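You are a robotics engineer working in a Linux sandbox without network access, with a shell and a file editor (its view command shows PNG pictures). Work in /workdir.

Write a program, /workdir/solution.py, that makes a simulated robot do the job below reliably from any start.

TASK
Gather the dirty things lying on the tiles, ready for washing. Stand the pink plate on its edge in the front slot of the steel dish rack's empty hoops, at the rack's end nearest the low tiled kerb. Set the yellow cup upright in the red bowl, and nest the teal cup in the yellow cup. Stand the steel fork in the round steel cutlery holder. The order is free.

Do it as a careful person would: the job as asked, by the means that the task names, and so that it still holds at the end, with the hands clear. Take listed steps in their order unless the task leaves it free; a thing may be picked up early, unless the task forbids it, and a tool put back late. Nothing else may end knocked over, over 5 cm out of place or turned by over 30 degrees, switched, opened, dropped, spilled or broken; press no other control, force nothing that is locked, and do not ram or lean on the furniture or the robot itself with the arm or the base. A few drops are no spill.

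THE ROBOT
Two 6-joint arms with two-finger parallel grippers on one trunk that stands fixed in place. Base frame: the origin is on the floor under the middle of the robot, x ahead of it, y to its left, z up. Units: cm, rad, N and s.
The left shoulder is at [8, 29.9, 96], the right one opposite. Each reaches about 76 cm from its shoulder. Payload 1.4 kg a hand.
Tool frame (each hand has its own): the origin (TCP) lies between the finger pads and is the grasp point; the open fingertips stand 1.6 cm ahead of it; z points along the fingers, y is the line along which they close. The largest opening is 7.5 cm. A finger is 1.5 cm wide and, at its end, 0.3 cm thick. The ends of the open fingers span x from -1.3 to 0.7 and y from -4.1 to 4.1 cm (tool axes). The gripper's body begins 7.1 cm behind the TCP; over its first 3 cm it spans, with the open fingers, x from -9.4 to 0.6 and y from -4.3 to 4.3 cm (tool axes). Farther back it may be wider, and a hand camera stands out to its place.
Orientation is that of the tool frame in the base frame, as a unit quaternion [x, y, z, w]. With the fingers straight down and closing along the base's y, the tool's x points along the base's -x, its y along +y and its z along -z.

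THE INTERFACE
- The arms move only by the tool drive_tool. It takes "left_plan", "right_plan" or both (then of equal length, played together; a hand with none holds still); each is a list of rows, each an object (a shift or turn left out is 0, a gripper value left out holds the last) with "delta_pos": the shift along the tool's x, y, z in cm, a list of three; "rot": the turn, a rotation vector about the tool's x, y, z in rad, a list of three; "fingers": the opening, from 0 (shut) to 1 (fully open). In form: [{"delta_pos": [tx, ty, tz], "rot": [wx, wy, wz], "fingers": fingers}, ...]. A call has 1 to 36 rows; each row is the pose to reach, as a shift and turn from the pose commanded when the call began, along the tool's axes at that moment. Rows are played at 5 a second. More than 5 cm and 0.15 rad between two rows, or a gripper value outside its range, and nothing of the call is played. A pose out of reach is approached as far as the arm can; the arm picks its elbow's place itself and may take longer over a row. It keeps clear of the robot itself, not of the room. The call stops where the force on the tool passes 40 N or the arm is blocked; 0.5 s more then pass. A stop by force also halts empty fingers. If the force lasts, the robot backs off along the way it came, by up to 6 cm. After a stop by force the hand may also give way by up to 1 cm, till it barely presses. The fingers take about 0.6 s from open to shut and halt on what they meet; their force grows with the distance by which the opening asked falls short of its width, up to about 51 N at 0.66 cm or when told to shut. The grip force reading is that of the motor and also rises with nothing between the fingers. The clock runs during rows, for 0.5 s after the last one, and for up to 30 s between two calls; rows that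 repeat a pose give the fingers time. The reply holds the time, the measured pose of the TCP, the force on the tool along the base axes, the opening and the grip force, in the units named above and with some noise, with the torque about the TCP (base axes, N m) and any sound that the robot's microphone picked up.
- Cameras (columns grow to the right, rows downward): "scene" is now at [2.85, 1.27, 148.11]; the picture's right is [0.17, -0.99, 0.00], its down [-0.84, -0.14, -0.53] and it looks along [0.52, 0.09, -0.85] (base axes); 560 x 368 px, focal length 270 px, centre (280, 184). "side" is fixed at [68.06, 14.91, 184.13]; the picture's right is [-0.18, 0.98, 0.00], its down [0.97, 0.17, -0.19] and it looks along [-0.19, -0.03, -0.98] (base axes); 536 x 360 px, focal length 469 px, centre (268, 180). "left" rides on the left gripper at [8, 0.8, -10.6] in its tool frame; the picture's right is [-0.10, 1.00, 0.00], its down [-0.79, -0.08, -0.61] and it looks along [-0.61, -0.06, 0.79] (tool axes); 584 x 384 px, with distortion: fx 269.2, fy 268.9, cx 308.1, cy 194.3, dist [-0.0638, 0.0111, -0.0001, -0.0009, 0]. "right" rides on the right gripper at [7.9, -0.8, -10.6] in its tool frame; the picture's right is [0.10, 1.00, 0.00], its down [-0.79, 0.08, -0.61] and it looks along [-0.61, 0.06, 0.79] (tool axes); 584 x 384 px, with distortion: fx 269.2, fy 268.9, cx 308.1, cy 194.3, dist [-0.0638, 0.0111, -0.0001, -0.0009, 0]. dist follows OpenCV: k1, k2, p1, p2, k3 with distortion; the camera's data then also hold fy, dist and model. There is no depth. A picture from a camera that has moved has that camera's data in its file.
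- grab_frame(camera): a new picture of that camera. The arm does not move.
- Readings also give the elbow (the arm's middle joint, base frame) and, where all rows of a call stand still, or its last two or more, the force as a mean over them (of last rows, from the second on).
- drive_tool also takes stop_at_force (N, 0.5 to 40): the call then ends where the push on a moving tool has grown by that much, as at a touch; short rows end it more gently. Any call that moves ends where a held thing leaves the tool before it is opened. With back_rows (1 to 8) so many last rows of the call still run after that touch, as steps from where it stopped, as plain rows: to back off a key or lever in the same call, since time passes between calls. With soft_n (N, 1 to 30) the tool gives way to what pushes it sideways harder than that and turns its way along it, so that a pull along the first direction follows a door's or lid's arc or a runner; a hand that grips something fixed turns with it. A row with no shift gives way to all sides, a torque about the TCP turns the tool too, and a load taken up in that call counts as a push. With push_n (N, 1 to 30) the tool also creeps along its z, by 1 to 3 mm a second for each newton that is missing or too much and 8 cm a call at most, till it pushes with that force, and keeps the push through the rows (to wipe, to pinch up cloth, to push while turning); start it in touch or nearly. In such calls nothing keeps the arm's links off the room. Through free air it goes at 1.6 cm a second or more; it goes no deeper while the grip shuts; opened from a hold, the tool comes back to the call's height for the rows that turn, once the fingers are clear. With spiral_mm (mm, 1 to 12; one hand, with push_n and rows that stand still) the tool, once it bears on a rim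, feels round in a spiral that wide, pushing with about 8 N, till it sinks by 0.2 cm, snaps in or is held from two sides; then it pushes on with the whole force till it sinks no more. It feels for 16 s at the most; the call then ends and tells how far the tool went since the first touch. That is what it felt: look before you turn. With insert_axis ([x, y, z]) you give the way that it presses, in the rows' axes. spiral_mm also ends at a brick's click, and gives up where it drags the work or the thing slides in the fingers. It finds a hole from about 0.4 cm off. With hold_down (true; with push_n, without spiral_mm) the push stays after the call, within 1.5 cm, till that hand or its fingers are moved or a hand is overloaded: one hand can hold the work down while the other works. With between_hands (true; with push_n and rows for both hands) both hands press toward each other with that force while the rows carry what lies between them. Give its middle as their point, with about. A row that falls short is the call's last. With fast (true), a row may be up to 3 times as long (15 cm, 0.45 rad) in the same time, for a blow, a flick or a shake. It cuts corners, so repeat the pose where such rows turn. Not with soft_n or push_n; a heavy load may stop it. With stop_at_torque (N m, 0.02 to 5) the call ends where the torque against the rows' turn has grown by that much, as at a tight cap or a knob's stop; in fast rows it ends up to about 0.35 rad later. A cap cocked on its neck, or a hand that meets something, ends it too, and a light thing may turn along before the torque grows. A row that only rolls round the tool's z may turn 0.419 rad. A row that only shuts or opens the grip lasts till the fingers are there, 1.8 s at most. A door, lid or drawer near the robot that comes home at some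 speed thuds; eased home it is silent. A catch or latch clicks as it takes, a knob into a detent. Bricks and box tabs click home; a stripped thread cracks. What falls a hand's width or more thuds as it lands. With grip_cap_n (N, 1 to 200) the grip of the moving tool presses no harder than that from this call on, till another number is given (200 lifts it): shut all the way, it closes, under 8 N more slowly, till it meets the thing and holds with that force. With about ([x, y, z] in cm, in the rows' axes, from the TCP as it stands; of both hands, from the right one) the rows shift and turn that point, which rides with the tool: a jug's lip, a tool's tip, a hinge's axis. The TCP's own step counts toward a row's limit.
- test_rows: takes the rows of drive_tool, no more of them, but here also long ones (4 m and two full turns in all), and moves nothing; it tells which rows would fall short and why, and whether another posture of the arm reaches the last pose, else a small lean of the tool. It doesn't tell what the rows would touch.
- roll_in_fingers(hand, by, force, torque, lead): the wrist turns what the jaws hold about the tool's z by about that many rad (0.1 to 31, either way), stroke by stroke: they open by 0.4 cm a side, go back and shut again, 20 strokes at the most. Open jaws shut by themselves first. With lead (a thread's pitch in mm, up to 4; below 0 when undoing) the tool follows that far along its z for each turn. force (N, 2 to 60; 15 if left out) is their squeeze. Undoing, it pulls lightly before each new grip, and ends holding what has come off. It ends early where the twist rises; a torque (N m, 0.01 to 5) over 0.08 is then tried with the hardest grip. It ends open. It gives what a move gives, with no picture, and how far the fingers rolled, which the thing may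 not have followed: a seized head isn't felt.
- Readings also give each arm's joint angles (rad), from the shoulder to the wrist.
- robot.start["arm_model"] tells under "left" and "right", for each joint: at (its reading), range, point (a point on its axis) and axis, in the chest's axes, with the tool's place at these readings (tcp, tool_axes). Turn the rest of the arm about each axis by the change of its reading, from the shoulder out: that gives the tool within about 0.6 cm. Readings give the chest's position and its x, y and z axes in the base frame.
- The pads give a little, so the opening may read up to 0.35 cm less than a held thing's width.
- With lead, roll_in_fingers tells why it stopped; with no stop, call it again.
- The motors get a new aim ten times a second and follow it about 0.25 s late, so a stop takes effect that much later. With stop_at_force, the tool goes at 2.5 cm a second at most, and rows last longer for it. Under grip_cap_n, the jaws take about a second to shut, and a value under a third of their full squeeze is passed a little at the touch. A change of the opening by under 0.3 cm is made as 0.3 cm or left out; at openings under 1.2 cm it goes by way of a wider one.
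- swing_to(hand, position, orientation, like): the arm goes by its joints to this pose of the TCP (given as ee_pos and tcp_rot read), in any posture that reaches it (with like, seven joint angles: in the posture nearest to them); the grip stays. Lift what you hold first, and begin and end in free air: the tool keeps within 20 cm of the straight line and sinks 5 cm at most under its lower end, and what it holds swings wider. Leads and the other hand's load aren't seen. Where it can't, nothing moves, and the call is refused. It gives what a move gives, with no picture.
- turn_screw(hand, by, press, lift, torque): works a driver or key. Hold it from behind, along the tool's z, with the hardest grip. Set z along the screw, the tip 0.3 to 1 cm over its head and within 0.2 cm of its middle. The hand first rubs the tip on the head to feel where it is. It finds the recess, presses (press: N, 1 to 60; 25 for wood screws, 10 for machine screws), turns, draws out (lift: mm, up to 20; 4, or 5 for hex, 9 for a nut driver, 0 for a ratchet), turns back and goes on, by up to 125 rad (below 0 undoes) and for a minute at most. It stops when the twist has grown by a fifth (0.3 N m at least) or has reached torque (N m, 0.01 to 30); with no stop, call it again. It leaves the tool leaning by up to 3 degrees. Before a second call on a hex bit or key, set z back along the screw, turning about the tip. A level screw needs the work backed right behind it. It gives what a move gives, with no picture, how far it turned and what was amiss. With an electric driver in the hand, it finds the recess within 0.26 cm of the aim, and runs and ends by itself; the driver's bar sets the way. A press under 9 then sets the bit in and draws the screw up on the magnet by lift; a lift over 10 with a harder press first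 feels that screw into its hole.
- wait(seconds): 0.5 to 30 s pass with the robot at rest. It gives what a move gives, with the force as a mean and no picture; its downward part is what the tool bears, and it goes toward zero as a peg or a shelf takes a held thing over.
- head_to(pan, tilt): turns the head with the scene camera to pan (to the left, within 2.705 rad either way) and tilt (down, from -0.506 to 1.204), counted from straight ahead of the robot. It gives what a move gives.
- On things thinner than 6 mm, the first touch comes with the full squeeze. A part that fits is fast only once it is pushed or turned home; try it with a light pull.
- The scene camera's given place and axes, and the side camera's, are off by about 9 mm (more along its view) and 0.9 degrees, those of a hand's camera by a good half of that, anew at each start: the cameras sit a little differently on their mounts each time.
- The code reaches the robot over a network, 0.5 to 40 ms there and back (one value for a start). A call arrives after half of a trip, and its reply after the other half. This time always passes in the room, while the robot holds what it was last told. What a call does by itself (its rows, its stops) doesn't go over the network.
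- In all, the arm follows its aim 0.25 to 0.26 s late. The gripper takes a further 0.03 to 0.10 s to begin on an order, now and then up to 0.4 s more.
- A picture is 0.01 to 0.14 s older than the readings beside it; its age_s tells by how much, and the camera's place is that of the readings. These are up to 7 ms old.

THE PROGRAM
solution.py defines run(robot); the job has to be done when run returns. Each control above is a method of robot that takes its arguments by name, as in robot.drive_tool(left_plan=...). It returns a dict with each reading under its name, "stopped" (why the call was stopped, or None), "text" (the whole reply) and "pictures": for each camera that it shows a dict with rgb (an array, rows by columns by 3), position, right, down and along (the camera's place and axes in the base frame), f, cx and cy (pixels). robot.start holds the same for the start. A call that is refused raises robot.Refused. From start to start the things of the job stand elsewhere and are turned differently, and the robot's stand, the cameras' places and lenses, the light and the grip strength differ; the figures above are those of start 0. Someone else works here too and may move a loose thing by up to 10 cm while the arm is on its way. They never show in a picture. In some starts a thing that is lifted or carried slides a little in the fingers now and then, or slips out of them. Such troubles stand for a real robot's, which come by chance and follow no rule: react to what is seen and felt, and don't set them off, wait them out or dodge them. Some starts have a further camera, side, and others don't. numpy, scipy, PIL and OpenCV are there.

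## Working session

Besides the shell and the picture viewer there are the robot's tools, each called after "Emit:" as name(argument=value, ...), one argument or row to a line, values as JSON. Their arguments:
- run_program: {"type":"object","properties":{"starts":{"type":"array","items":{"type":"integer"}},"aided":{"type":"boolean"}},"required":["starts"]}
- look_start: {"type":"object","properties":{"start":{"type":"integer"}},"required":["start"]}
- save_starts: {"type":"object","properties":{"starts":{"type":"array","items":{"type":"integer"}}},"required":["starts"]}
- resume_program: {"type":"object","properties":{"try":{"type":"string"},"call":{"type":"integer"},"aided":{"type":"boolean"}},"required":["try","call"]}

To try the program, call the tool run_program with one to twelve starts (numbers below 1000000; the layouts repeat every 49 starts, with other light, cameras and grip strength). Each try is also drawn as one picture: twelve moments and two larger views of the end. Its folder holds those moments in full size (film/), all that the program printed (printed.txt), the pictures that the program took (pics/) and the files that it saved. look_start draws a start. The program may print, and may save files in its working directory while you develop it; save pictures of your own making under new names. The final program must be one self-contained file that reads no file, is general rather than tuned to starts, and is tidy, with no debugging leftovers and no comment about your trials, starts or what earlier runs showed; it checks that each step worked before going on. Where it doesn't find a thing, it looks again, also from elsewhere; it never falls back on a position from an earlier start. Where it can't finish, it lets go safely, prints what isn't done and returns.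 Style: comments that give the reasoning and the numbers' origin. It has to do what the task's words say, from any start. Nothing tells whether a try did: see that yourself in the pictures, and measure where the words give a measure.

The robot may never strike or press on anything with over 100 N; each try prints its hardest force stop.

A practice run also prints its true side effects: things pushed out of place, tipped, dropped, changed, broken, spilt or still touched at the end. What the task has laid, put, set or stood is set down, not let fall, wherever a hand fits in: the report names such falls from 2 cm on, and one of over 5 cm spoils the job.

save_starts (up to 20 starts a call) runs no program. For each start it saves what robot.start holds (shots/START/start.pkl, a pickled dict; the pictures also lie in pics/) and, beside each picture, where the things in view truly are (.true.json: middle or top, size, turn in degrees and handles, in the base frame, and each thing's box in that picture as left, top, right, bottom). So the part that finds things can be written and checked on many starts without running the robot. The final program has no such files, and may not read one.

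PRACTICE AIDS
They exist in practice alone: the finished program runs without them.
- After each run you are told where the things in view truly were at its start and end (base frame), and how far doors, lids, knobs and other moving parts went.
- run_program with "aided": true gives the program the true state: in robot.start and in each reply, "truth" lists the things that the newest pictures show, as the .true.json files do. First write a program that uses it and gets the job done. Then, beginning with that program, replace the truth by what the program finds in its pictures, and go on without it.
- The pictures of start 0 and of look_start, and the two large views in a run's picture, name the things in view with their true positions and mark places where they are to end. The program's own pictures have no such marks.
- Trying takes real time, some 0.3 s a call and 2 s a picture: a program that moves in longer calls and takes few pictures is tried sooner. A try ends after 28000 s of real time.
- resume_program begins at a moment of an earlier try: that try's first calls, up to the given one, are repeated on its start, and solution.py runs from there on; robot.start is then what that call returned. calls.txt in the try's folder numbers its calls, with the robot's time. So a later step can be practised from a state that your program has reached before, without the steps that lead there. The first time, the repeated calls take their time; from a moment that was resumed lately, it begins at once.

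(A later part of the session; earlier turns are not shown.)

View /workdir/runs/072_start656334/film.png

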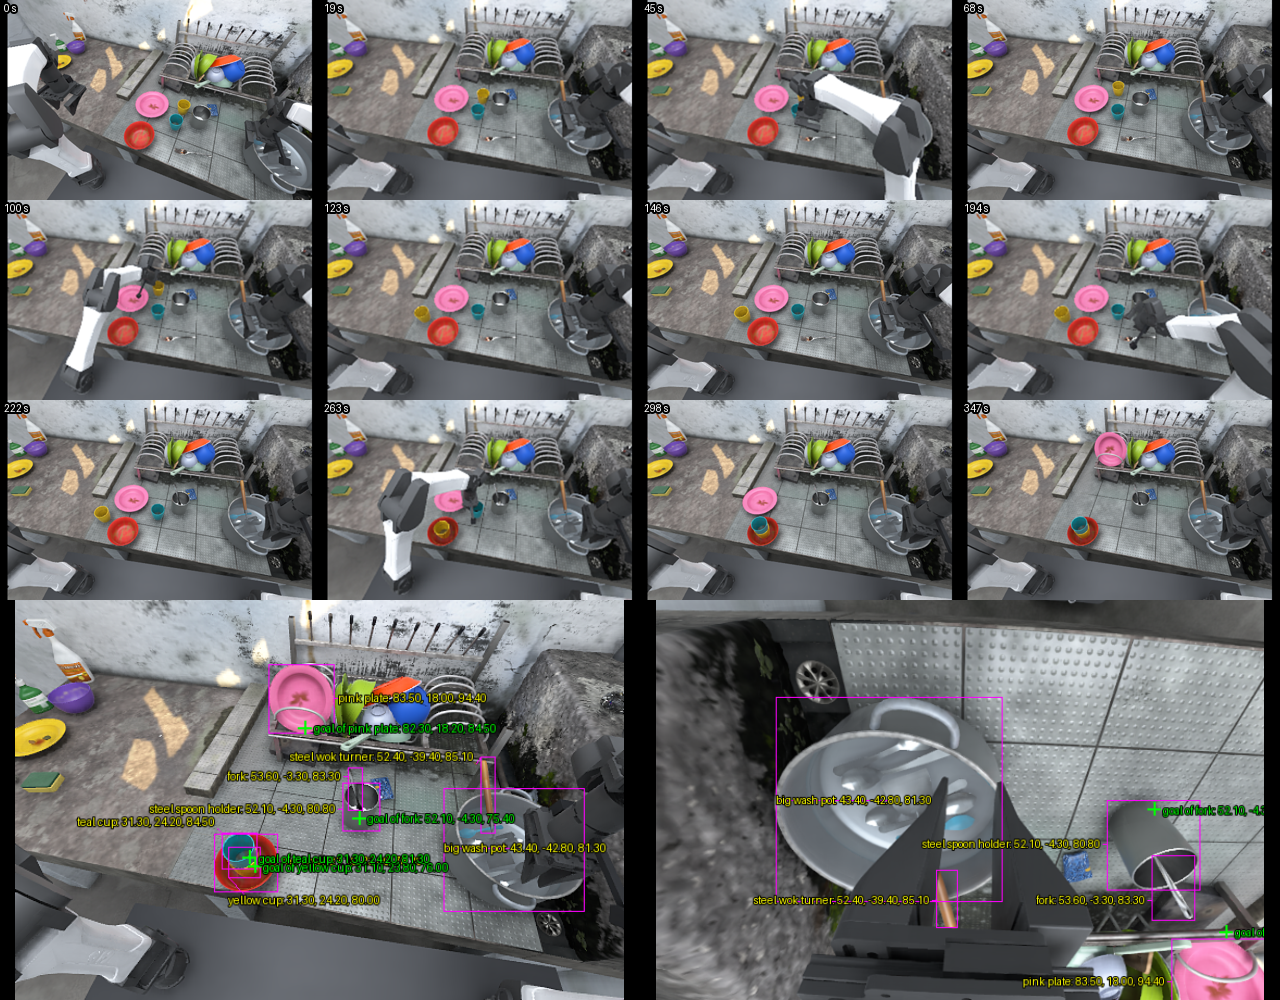

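```bash
cd /workdir && cat src/p7_steps.py
```

```text
# --------------------------------------------------------------------------------------------
# Grips, and the ways into the things' places
# --------------------------------------------------------------------------------------------
# Squeeze in N: half of the full one for thin things, less around a hollow cup that would give,
# and no cap for the plate, which is held far from its middle.
PINCH, CLASP, FULL_SQUEEZE = 25, 12, 200
OVER_HOLDER = HOLDER_TOP - HOLDER_FLOOR + 2.9  # raised by this, the fork clears the holder's rim


class Grip:
    """Tool poses in a thing's frame: to look at it from, to start the last bit from, to hold it."""

    def __init__(self, hover, near, hold, opening, force, widths, held=None, cost=0.0, rise=5.0):
        self.hover, self.near, self.hold = hover, near, hold
        self.opening, self.force = opening, force
        self.widths = widths                   # the least and the largest opening of a good hold
        self.held = inverse(hold) if held is None else held      # the thing's pose in the shut hand
        self.cost = cost                       # added to the effort of a less secure grip
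        self.rise = rise                       # how far the thing is first lifted straight up


def cup_grip(azimuth, sense, pitch, lean=0.0):
    """A pinch of the wall's top 2.4 cm; the cup is too wide to be taken from outside.

    A hand that leans outward gets at a cup under something. It bites deeper and leans about the
    bite's middle, so that both fingers touch together and tip the cup up instead of shoving it.
    """
    bite = 2.4 + 2.5 * lean
    wall, hand = turn(2, azimuth) @ shift(3.5, 0, 8 - bite / 2), pointing(sense * math.pi / 2, pitch)
    hover, near, hold = (wall @ turn(1, lean) @ shift(z=up + 1.6 - bite / 2) @ hand
                         for up in (5.5 + lean, 3.2 + lean, 0))
    held = inverse(wall @ shift(z=1.6 - bite / 2) @ hand)
    return Grip(hover, near, hold, 4 + 2 * lean, PINCH, (0.15, 1.1 + lean), held, 2 * lean, 5 - 5 * lean)


def cup_clasp(azimuth, slant, facing):
    """Around a fallen cup 2.2 cm from its foot, where it is 6 cm wide.

    The hand slants toward the foot, and with facing above 0 its camera is on the mouth's side.
    """
    hold = (shift(z=2.2) @ turn(2, azimuth) @ turn(1, -math.pi / 2 - slant)
            @ pointing(0, 0, math.pi if facing > 0 else 0))
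    return Grip(hold @ shift(z=-8), hold @ shift(z=-5), hold, FULL_GAP, CLASP, (4.8, 7.0))


def plate_grip(azimuth, roll):
    """A bite along the wall, which slopes by 27 degrees. Only one 4 cm deep keeps the plate's angle."""
    rim = shift(10.7, 0, 3.2) @ pointing(math.pi, (90 - 27) * DEG) @ shift(x=-0.3) @ turn(2, roll) @ shift(z=-1.6)
    poses = shift(z=2.5) @ rim @ shift(z=-3), rim @ shift(z=-1.2), rim @ shift(z=4)
    held = inverse(poses[2])                   # in hand, the plate's x points to the bite
    return Grip(*turn(2, azimuth) @ poses, 3.0, FULL_SQUEEZE, (0.5, 1.5), held)


def fork_spread(tool):
    """How wide the part of the fork is that comes between the fingers, which are 47 degree wedges."""
    x, y, z = carry(inverse(tool), FORK_POINTS).T
    return 2 * np.abs(y[(x < 1) & (z < 2.7 + 1.07 * x)]).max()


def fork_grip(rest, x, facing, tilt, skew=0.0):
    """A pinch at x along a fork that rests this way, the camera toward the tines or away (facing).

    Both fingertips touch the tiles, since the flat handle rolls out of a pinch that leans sideways.
    Fingers that come down askew turn the fork straight as they shut.
    """
    back, spine, ahead = carry(rest, fork_points(x + np.array([-0.7, 0, 0.7])))
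    station = (inverse(rest) @ shift(*spine[:2], 0.2)
               @ turn(2, math.atan2(*(ahead - back)[1::-1]) + (0 if facing > 0 else math.pi)))
    hand = pointing(0, tilt, math.pi) @ shift(z=-1.5)
    place = station @ turn(2, skew)
    # The hand camera sees what is less than 6 cm to its side of the fingers.
    unseen = carry(inverse(place @ shift(z=7) @ hand), fork_points(9.0 * facing))[0] - 6
    hover = place @ shift(max(0, unseen) / math.cos(tilt), 0, 7) @ hand
    # It holds best in a deep bite near its centre of gravity, with nothing wider between the fingers.
    edges = carry(rest, fork_points(x, (-1, 1)))
    bite, wider = edges[:, 2].max(), fork_spread(station @ hand) - abs(edges[1, 1] - edges[0, 1])
    opening = fork_spread(place @ hand) + 2.2
    cost = (1.1 / min(bite, 1.1)) ** 2 - 1 + (x / 8) ** 2 + max(0, wider) + (skew / 0.7) ** 2
    return Grip(hover, place @ shift(z=2.6) @ hand, place @ hand, opening, PINCH, (0.12, 2.9),
                inverse(station @ hand), cost if bite > 0.5 and opening <= FULL_GAP else math.inf)


def slot_way(lean, spin):
    """The plate's poses from above the hoops down to the rails, a good cm clear of both hoops.

    The piled dishes lean to within 6 mm of its place and slump when pushed, so it comes down a
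    little to the other side and lets the rails centre it.
    """
    x = 0.5 + 0.06 * (lean / DEG - 35)
    return [shift(y=1.3 if up else 0.8) @ in_slot(x - 0.26 * up, lean, up, spin) for up in (11.5, 7, 2.5, 0)]


def in_holder(held, end, azimuth, lean):
    """The tool in the holder's frame, with that end of the fork (1: tines) on the floor.

    The fork leans away from the hand, about 2.5 cm from the wall at its foot and at the rim.
    """
    foot, neck = carry(held, fork_points(np.array([9.7, -1.5]) * end))
    pitch = math.atan2(*(foot - neck)[::2]) - lean
    return (turn(2, azimuth) @ shift(-2.2, 0, HOLDER_FLOOR - TILES) @ pointing(0, pitch) @ shift(*-foot))


# --------------------------------------------------------------------------------------------
# The job
# --------------------------------------------------------------------------------------------
# An effort is 0.6 with ample room and reach, and 3 with half a cm of room. Taking and placing
# together may cost this much before a thing is rather brought to a better spot first:
AWKWARD = 4.5


def least(options):
    """The option, a tuple that begins with its effort, that takes the least."""
    return min(options, key=lambda option: option[0], default=(math.inf,))


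def easiest(options, thing):
    effort, *best = least(options)
    if effort == math.inf:
        raise Trouble(f"no arm can take the {thing.name} and bring it to its place")
    return best


class Job(Workplace):
    def __init__(self, robot):
        super().__init__(robot)
        self.tried = []                        # (arm, tool pose) of each grip that was begun
        self.origin = None                     # the tool's pose where the thing in hand was taken

    # ---- choosing ----

    def effort(self, arm, poses, obstacles, gap):
        """Grows as poses come close to the arm's limits or to obstacles; infinite beyond them."""
        postures = list(itertools.takewhile(lambda q: slack(q) > LEAST_SLACK, map(arm.posture, poses)))
        if len(postures) < len(poses):
            return math.inf
        reach = min(map(slack, postures)) - LEAST_SLACK
        room = min(arm.clearance(q, obstacles, gap, working=True) for q in postures)
        return 0.1 / min(reach, 0.5) + 1.5 / min(room, 4) if room > 0.3 else math.inf

    def taking(self, arm, pose, grip, obstacles):
        """The effort of a grip on a thing at this pose; one like a grip that went wrong counts for more."""
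        hold = pose @ grip.hold
        if slack(arm.posture(hold)) <= LEAST_SLACK:
            return math.inf
        again = sum(other is arm and np.all(np.less(apart(old, hold), (4, 0.6))) for other, old in self.tried)
        poses = [pose @ grip.hover, pose @ grip.near, hold, shift(z=grip.rise) @ hold]
        return self.effort(arm, poses, obstacles, grip.opening) + grip.cost + 0.4 * again + 2 * arm.boxed_in

    def laying(self, arm, down, obstacles, gap):
        """The effort of coming down to a tool pose and drawing back from it."""
        return self.effort(arm, [down, shift(z=4) @ down, down @ shift(z=-6)], obstacles, gap)

    def room_around(self, thing, pose):
        """How far each part of a thing at this pose stays from other things and from the counter's edge."""
        spheres = carry_spheres(pose, thing.spheres)
        boxes, cylinders, others = self.obstacles(self.arms[0], (thing,))
        return np.hstack([spheres[:, :1] - COUNTER_EDGE - 1, box_gaps(spheres, boxes[1:]),
                          cylinder_gaps(spheres, cylinders), sphere_gaps(spheres, others)]).min(1)

    def has_room(self, thing, pose):
        return self.room_around(thing, pose).min() > 2

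    def can_slide(self, thing, poses):
        """Whether a thing passes through these poses without coming up against anything."""
        needed = np.minimum(self.room_around(thing, thing.pose) - 0.4, 0.6)
        return all(np.all(self.room_around(thing, pose) > needed) for pose in poses)

    def strokes(self, thing, tips):
        """Efforts of drawing the tips of shut fingers through these points, with each arm and slant."""
        for arm in self.arms:
            obstacles = self.obstacles(arm, (thing,))
            for heading, (pitch, roll) in itertools.product(range(0, 360, 20), ((0, 0), (15, 0), (25, 90), (25, -90))):
                way = [shift(*tip) @ pointing(heading * DEG, pitch * DEG, roll * DEG) @ shift(z=-1.6) for tip in tips]
                poses = [way[0] @ shift(z=-7), *way, way[-1] @ shift(z=-6)]
                yield self.effort(arm, poses, obstacles, 0) + pitch / 50, arm, poses

    # ---- taking and letting go ----

    def refit(self, view, thing):
        """Places a thing as the hand camera sees it, so that what is left of the arm's error cancels."""
        if thing is self.fork:
            pose, score = fit_fork(view, thing.pose, way_up(thing.pose))
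            seen = score > 0.27
        else:
            pose, share = fit_outline([view], thing, thing.pose, np.array([1.5, 1.5, 0.4, 0, 0, 0.2]))
            seen = share > 0.25
        if not seen or np.any(np.greater(apart(pose, thing.pose), (2.5, 0.3))):
            raise Trouble(f"the {thing.name} is not where it was")
        thing.pose = pose

    def reach_for(self, arm, thing, grip):
        self.tried.append((arm, thing.pose @ grip.hold))
        arm.travel(arm.posture(thing.pose @ grip.hover), gap=grip.opening)
        self.refit(arm.look(), thing)
        arm.glide(thing.pose @ grip.near, within=0.25)

    def close(self, arm, grip):
        arm.fingers(0, grip_cap_n=grip.force)
        return grip.widths[0] < arm.gap < grip.widths[1]

    def lift(self, arm, thing, grip):
        self.origin = arm.tool()
        arm.thing, arm.held = thing, grip.held
        arm.glide(shift(z=grip.rise) @ self.origin)
        self.check_hand(arm)

    def check_hand(self, arm):
        if not arm.gripping:
            raise Trouble(f"the {arm.thing.name} has slipped from the fingers")

    def look_in_hand(self, arm):
        """Measures how the round thing in hand sits now; it may have slid."""
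        self.check_hand(arm)
        view = arm.look()
        pose = arm.tool() @ arm.held
        for _ in range(12):                    # a fit stays near its start, most of all for a plate seen edge on
            pose, share = fit_outline([view], arm.thing, pose, LOOSE)
        if share < 0.3:
            raise Trouble(f"the {arm.thing.name} does not sit in the fingers as it should")
        held = inverse(arm.tool()) @ pose
        arm.held = held @ turn(2, -untwist(inverse(arm.held) @ held)[5])     # an outline shows no spin
        return view

    def let_go(self, arm, opening):
        if arm.thing:
            arm.thing.pose = arm.tool() @ arm.held
            self.fork_may_stand |= arm.thing is self.fork
        arm.fingers(opening)
        arm.thing = None

    def lay_down(self, arm, down, opening):
        arm.travel(arm.posture(shift(z=4) @ down))
        arm.lower(down)
        self.let_go(arm, opening)
        arm.back_out()

    def slide(self, thing, ways):
        """Pushes a thing over the tiles in the best of these ways: (effort left, new pose, fingertips' points)."""
        best = least((later + effort, arm, poses, goal) for later, goal, tips in sorted(ways, key=lambda w: w[0])[:16]
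                     for effort, arm, poses in self.strokes(thing, tips))
        if best[0] == math.inf:
            return False
        arm, (hover, *stroke), goal = easiest([best], thing)
        self.calibrate(arm, stroke[:1])
        arm.travel(arm.posture(hover), gap=0)
        for left in (3.5, 1.5):
            view = arm.look()
            if thing is self.plate:            # a stroke that misses the fork does no harm
                self.refit(view, thing)
            arm.glide(stroke[0] @ shift(z=-left), within=0.3)
        for pose in stroke:
            arm.glide(pose, step=0.8)
        thing.pose = goal
        return True

    def recover(self):
        """After trouble: sets what is still in hand down where it was taken, and gets the fingers clear."""
        for arm in self.arms:
            for _ in range(3):
                try:
                    opening = min(FULL_GAP, arm.gap + 2.5)
                    if arm.thing and arm.gripping:
                        if slack(arm.posture(shift(z=5) @ arm.tool())) > 0.05:
                            arm.glide(shift(z=5) @ arm.tool(), within=1.5)
                        self.lay_down(arm, self.origin, opening)
                    elif arm.thing or arm.gap < 2.5 or arm.gripping:
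                        self.let_go(arm, opening)
                    if arm.clearance(arm.q, self.obstacles(arm)) < 2.5:
                        arm.back_out()
                    break
                except Trouble as trouble:
                    print(f"clearing up: {trouble}")

    # ---- the steps ----

    def cup_options(self, cup, pose, puts):
        """Efforts of pinching the cup at this pose and setting it in, with the container's options given."""
        obstacles = {arm: self.obstacles(arm, (cup,), hollow=self.dishes) for arm in self.arms}
        for effort, arm, grips, put in puts:
            for grip in grips:
                yield effort + self.taking(arm, pose, grip, obstacles[arm]), arm, grip, put

    def cup_spots(self, cup, puts, limit, obstacles):
        """Poses in which a cup can be left on the tiles, each with the effort that then remains.

        Let go at a tilt of under 33 degrees, it rights itself; from more it settles on its side.
        """
        raising = [cup_clasp(0, -50 * DEG, 1)] + [cup_grip(math.pi, sense, 20 * DEG) for sense in (1, -1)]
        for spot in [carry(cup.pose, cup.middle)[:2], *itertools.product(range(-50, -25, 6), range(-36, 19, 6))]:
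            standing = on_tiles(cup, spot, 0, 0)
            later = least(self.cup_options(cup, standing, puts))[0] if self.has_room(cup, standing) else math.inf
            for tilt, yaw in itertools.product((0, 15, 80, 110), range(0, 360, 45)):
                pose = on_tiles(cup, spot, yaw * DEG, tilt * DEG)
< truncated lines 297-364 >
..., container)
        axis = container.pose[:3, 2]
        seat = twist(np.r_[container.pose[:3, 3] + axis * rise, np.cross(UP, axis)])
        goal = seat @ spin @ inverse(arm.held)
        arm.glide(shift(z=1.5 if container is self.bowl else 4.3) @ goal, within=0.2)
        if arm.lower(goal) > 1.5:
            raise Trouble(f"the {cup.name} does not go down into the {container.name}")
        self.let_go(arm, 2.5)
        arm.back_out()

    def set_yellow(self):
        self.set_cup(self.yellow, self.bowl, YELLOW_SEAT - TILES)

    def nest_teal(self):
        self.set_cup(self.teal, self.yellow, TEAL_SEAT - YELLOW_SEAT)

    def push_poses(self, arm, tool, spin):
        """The lean (degrees) up to which the lower fingertip can push the released plate, and the tool's poses.

        Its weight is 2 cm behind its rim, so from less than 15 degrees it goes on by itself.
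        """
        tip = np.array([0, -math.copysign(2.25, tool[2, 1]), 1.6])
        for lean, pitch in itertools.product((3, 7, 11), range(0, 41, 5)):   # a flatter hand reaches farther
            start, end = carry(tool, tip), carry(in_slot(-0.5, lean * DEG, 0, spin), (8.3, 0, 2.7))
            poses = [shift(*start + (end - start) * k + UP * math.sin(k * math.pi))
                     @ turn(1, -pitch * DEG * k) @ shift(*-start) @ tool for k in (0.25, 0.5, 0.75, 1)]
            if min(slack(arm.posture(pose)) for pose in poses) > LEAST_SLACK + 0.02:
                return lean, poses
        return math.inf, []

    def slot_options(self, arm, held):
        """Efforts of standing the plate in the slot with each lean and spin."""
        obstacles = self.obstacles(arm, (self.plate,))
        for lean, spin in itertools.product((35, 40, 45), range(-40, 41, 10)):
            poses = [pose @ inverse(held) for pose in slot_way(lean * DEG, spin * DEG)]
            effort = self.effort(arm, poses, obstacles, 4.5)
            if effort < math.inf:
                lean_left, _ = self.push_poses(arm, poses[-1], spin * DEG)
                yield effort + (lean - 35) / 10 + abs(spin) / 60 + (lean_left - 3) / 2, lean * DEG, spin * DEG

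    def plate_options(self, pose, slots):
        """Efforts of taking the plate at this pose and racking it, with the slot's options given."""
        for effort, arm, roll, lean, spin in slots:
            obstacles = self.obstacles(arm, (self.plate,))
            for azimuth in range(0, 360, 10):
                grip = plate_grip(azimuth * DEG, roll)
                yield effort + self.taking(arm, pose, grip, obstacles), arm, grip, lean, spin

    def draw_plate(self, slots, limit):
        """Draws a hemmed-in plate by its inner wall to where it takes less effort than the limit."""
        plate, ways = self.plate, []
        middle = np.array([*plate.pose[:2, 3], TILES + 1])
        for spot in itertools.product(range(-44, -23, 2), range(-18, 11, 4)):
            move = (*spot, TILES + 1) - middle
            goal, length = shift(*move) @ plate.pose, np.linalg.norm(move)
            if length > 4 and self.can_slide(plate, between(plate.pose, goal, 8)):
                room = np.clip(self.room_around(plate, goal).min(), 0.5, 3)
                later = least(self.plate_options(goal, slots))[0] + length / 25 + 2 / room
                if later < limit:
                    # The tips meet the wall 6 cm from the middle; there it is too low to tip the plate.
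                    ways.append((later, goal, [middle, middle + move + 6 * unit(move)]))
        return self.slide(plate, ways)

    def rack_plate(self):
        """The rack is too far for a hand from above, so the plate goes in leaning and is then tipped up."""
        plate, slots = self.plate, []
        for arm, roll in itertools.product(self.arms, (math.pi / 2, -math.pi / 2)):
            effort, *how = least(self.slot_options(arm, plate_grip(0, roll).held))
            if effort < math.inf:
                slots.append((effort, arm, roll, *how))
        best = least(self.plate_options(plate.pose, slots))
        if best[0] > AWKWARD and self.draw_plate(slots, best[0] - 1.5):
            return
        arm, grip, lean, spin = easiest([best], plate)

        self.calibrate(arm, [plate.pose @ grip.hold, slot_way(lean, spin)[-1] @ inverse(grip.held)])
        self.reach_for(arm, plate, grip)
        lean, spin = easiest(self.slot_options(arm, grip.held), plate)       # the reach is known better now
        for deeper in (0, 0.5, 1.0):
            arm.glide(plate.pose @ grip.hold @ shift(z=deeper), step=0.8)
            if self.close(arm, grip):
                break
            arm.fingers(grip.opening)
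        else:
            raise Trouble("the fingers get no firm bite on the plate")
        self.lift(arm, plate, grip)
        arm.travel(arm.posture(slot_way(lean, spin)[0] @ inverse(arm.held)))
        rest, spin = self.thread_plate(arm)
        arm.fingers(2.0)
        self.let_go(arm, 4.5)
        self.tip_up(arm, rest, spin)

    def thread_plate(self, arm):
        """Lowers the plate between the hoops; if it slides in the fingers or catches, it starts afresh."""
        for _ in range(3):
            self.look_in_hand(arm)
            lean, spin = easiest(self.slot_options(arm, arm.held), self.plate)
            *way, rest = [pose @ inverse(arm.held) for pose in slot_way(lean, spin)]
            bite = arm.gap
            for pose in way:
                arm.glide(pose, step=0.8, within=0.35)
                if abs(arm.gap - bite) > 0.07 or apart(arm.tool(), pose)[0] > 0.7:
                    break
            else:
                if arm.lower(rest) < 1.5:
                    return rest, spin
            self.check_hand(arm)
            arm.glide(way[0], step=0.8, within=0.7)
        raise Trouble("the plate does not go down between the hoops")

    def tip_up(self, arm, rest, spin):
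        plate = self.plate
        _, poses = least(self.push_poses(arm, tool, spin) for tool in (arm.tool(), rest))
        for pose in poses:
            arm.glide(pose, step=0.6)
        arm.glide(poses[-1])
        plate.pose = in_slot(-0.5, 0)
        arm.back_out()

    def holder_options(self, arm, held, end):
        """Efforts of standing the fork in the holder from each direction and with each lean."""
        obstacles = self.obstacles(arm, (self.fork,), hollow=(self.holder,))
        for azimuth, lean in itertools.product(range(0, 360, 20), (20, 10)):
            inside = in_holder(held, end, azimuth * DEG, lean * DEG)
            down = self.holder.pose @ inside
            poses = [down, shift(z=OVER_HOLDER) @ down, shift(z=5) @ down @ shift(z=-6)]
            yield self.effort(arm, poses, obstacles, 2.5) + (20 - lean) / 40, inside

    def fork_options(self, pose, stands):
        """Efforts of taking the fork at this pose and standing it, with the holder's options given."""
        obstacles = {arm: self.obstacles(arm, (self.fork,)) for arm in self.arms}
        for effort, arm, grip, inside in stands:
            yield effort + self.taking(arm, pose, grip, obstacles[arm]), arm, grip, inside

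    def take_fork(self, arm, grip):
        self.reach_for(arm, self.fork, grip)
        if arm.lower(self.fork.pose @ grip.hold, press=0.6) > 0.9:
            raise Trouble("the fingertips do not get down to the tiles")
        if not self.close(arm, grip):
            raise Trouble("the fingers missed the fork")
        self.lift(arm, self.fork, grip)

    def fork_strokes(self):
        """The ways to move the fork with shut fingers: its poses, the fingertips' points and a cost.

        It rests on the end of its handle and the back of its head; pushed near one, it turns about the other.
        """
        start, rest = level(self.fork.pose), way_up(self.fork.pose)
        # A push on the tines' tips lets the handle stray the other way, which won't do at the counter's edge.
        farthest = 8 if carry(start, (-9, 0, 0))[0] > COUNTER_EDGE + 3 else 5
        for (pivot, x), side, angle in itertools.product(
                ((-9, 2.5), (-9, farthest), (5, -3)), (1, -1), (20, 40, 60, 80)):
            places = [start @ shift(pivot) @ turn(2, part * side * angle * DEG) @ shift(-pivot)
                      for part in np.linspace(0, 1, 5)]
            y, onward = carry(rest, fork_points(x))[1], side * np.sign(x - pivot)
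            tips = [carry(place, (x, y - onward * behind, 0.1))
                    for place, behind in zip(places, (3.0, 1.3, 1.3, 1.3, 1.3))]
            yield [place @ rest for place in places], tips, (x / 8) ** 2
        for length in (5, 9) if rest is FORK_RESTS[0] else ():       # face up, its hollow draws it lengthwise
            places = [start @ shift(part * length) for part in (0, 0.5, 1)]
            yield [place @ rest for place in places], [carry(place, (7.3, 0, 0)) for place in places], 1.0

    def sweep_fork(self, limit):
        """Slides a hemmed-in fork to where taking it is less effort than the limit, or toward the open tiles."""
        fork, ways = self.fork, []
        obstacles = {arm: self.obstacles(arm, (fork,)) for arm in self.arms}
        grips = [fork_grip(way_up(fork.pose), x, facing, tilt * DEG)
                 for x in (0.5, 4.5) for facing in (1, -1) for tilt in range(-30, 31, 15)]
        for poses, tips, cost in self.fork_strokes():
            if self.can_slide(fork, poses):
                later = min(12, *(self.taking(arm, poses[-1], grip, obstacles[arm])
                                  for arm in self.arms for grip in grips))
                if later < limit:
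                    ways.append((later + math.dist(poses[-1][:3, 3], WORK_MIDDLE) / 10 + cost, poses[-1], tips))
        return self.slide(fork, ways)

    def move_fork(self, rest, stands, limit):
        """Takes an awkwardly lying fork anyhow, and lays it where it takes less effort than the limit."""
        fork, takes, spots = self.fork, [], []
        for arm in self.arms:
            obstacles = self.obstacles(arm, (fork,))
            for x, facing, tilt, skew in itertools.product(
                    (-4.5, -2, 0.5, 2, 4.5, 7.5), (1, -1), range(-45, 31, 15), (0, -25, 25, -45, 45)):
                grip = fork_grip(rest, x, facing, tilt * DEG, skew * DEG)
                # Held by one end and turned so that the other hangs over the counter's edge, it may catch there.
                hangs = abs(x) > 2 and carry(fork.pose @ grip.hold @ grip.held, FORK_POINTS)[:, 0].min() < COUNTER_EDGE
                takes.append((self.taking(arm, fork.pose, grip, obstacles) + 5 * hangs, arm, grip))
        if least(takes)[0] > 4 and self.sweep_fork(least(takes)[0] - 1):
            return True
        for x, y, yaw in itertools.product((-44, -36, -28), (-22, -12, -2), range(0, 360, 30)):
            spot = shift(x, y, TILES) @ turn(2, yaw * DEG) @ rest
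            if self.has_room(fork, spot):
                spots.append((least(self.fork_options(spot, stands[:8]))[0], spot))
        options = []
        for effort, arm, grip in sorted(takes, key=lambda take: take[0])[:25]:
            obstacles = self.obstacles(arm, (fork,))
            for later, spot in spots:
                if later < limit and effort < math.inf:
                    down = spot @ inverse(grip.held)
                    laying = self.laying(arm, down, obstacles, 3.2)
                    options.append((effort + laying + later + apart(spot, fork.pose)[0] / 40, arm, grip, down))
        if least(options)[0] == math.inf:
            return False
        arm, grip, down = easiest(options, fork)
        self.calibrate(arm, [fork.pose @ grip.hold])
        self.take_fork(arm, grip)
        self.lay_down(arm, down, arm.gap + 2.2)
        return True

    def stand_fork(self):
        """The end on the camera's side goes down: the tines, unless it lies face down and is taken by them."""
        fork, stands = self.fork, []
        rest = way_up(fork.pose)
        end, stations = (1, (0.5, -1.5, -3.5)) if rest[2, 2] > -0.7 else (-1, (3.5, 5))
        for arm, x, tilt in itertools.product(self.arms, stations, range(-20, 31, 10)):
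            grip = fork_grip(rest, x, end, tilt * DEG)
            effort, inside = least(self.holder_options(arm, grip.held, end))
            if effort < math.inf:
                stands.append((effort, arm, grip, inside))
        stands.sort(key=lambda stand: stand[0] + stand[2].cost)
        best = least(self.fork_options(fork.pose, stands))
        if best[0] > AWKWARD and self.move_fork(rest, stands, best[0] - 1):
            return
        arm, grip, inside = easiest([best], fork)

        down = self.holder.pose @ inside
        self.calibrate(arm, [fork.pose @ grip.hold, down])
        self.take_fork(arm, grip)
        arm.travel(arm.posture(shift(z=OVER_HOLDER) @ down))
        self.check_hand(arm)
        pose = self.see([self.overview()], self.holder)
        if pose is not None and apart(pose, self.holder.pose)[0] > 1.5:
            raise Trouble("the cutlery holder is not where it was")
        arm.glide(shift(z=OVER_HOLDER - 1.5) @ down, within=0.5)
        arm.glide(shift(z=2.5) @ down, within=0.5)
        if arm.lower(down) > 3:
            raise Trouble("the fork does not go down into the holder")
        self.let_go(arm, arm.gap + 1.7)
        self.doubtful.add(fork)                # if it has missed, it may lie any way up
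        arm.back_out(up=5)                     # the fingers lie flat, close over the rim

    def work(self):
        """Does step after step, and looks afresh after each; returns what is left undone."""
        steps = {self.yellow: (self.set_yellow, self.bowl), self.teal: (self.nest_teal, self.yellow),
                 self.plate: (self.rack_plate, self.plate), self.fork: (self.stand_fork, self.holder)}
        attempts = dict.fromkeys(steps, 0)
        self.find_room()
        for arm in self.arms:
            arm.rise()
        while True:
            self.survey()
            undone = [thing for thing in steps if thing not in self.placed]
            ready = [thing for thing in undone if thing.pose is not None and attempts[thing] < 8
                     and steps[thing][1].pose is not None and steps[thing][1] not in set(undone) - {thing}]
            if not ready or any(arm.thing for arm in self.arms):
                return [thing.name for thing in undone]
            thing = min(ready, key=lambda thing: attempts[thing] // 3)   # doing the others may make room
            attempts[thing] += 1
            try:
                steps[thing][0]()
            except Trouble as trouble:
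                print(f"{thing.name}: {trouble}")
                self.doubtful |= {thing, self.yellow} if thing is self.teal else {thing}
                self.recover()


def run(robot):
    try:
        undone = Job(robot).work()
    except Trouble as trouble:
        undone = [f"the whole job, since {trouble}"]
    print("Not done: " + ", ".join(undone) if undone else "All four things are in their places.")
```

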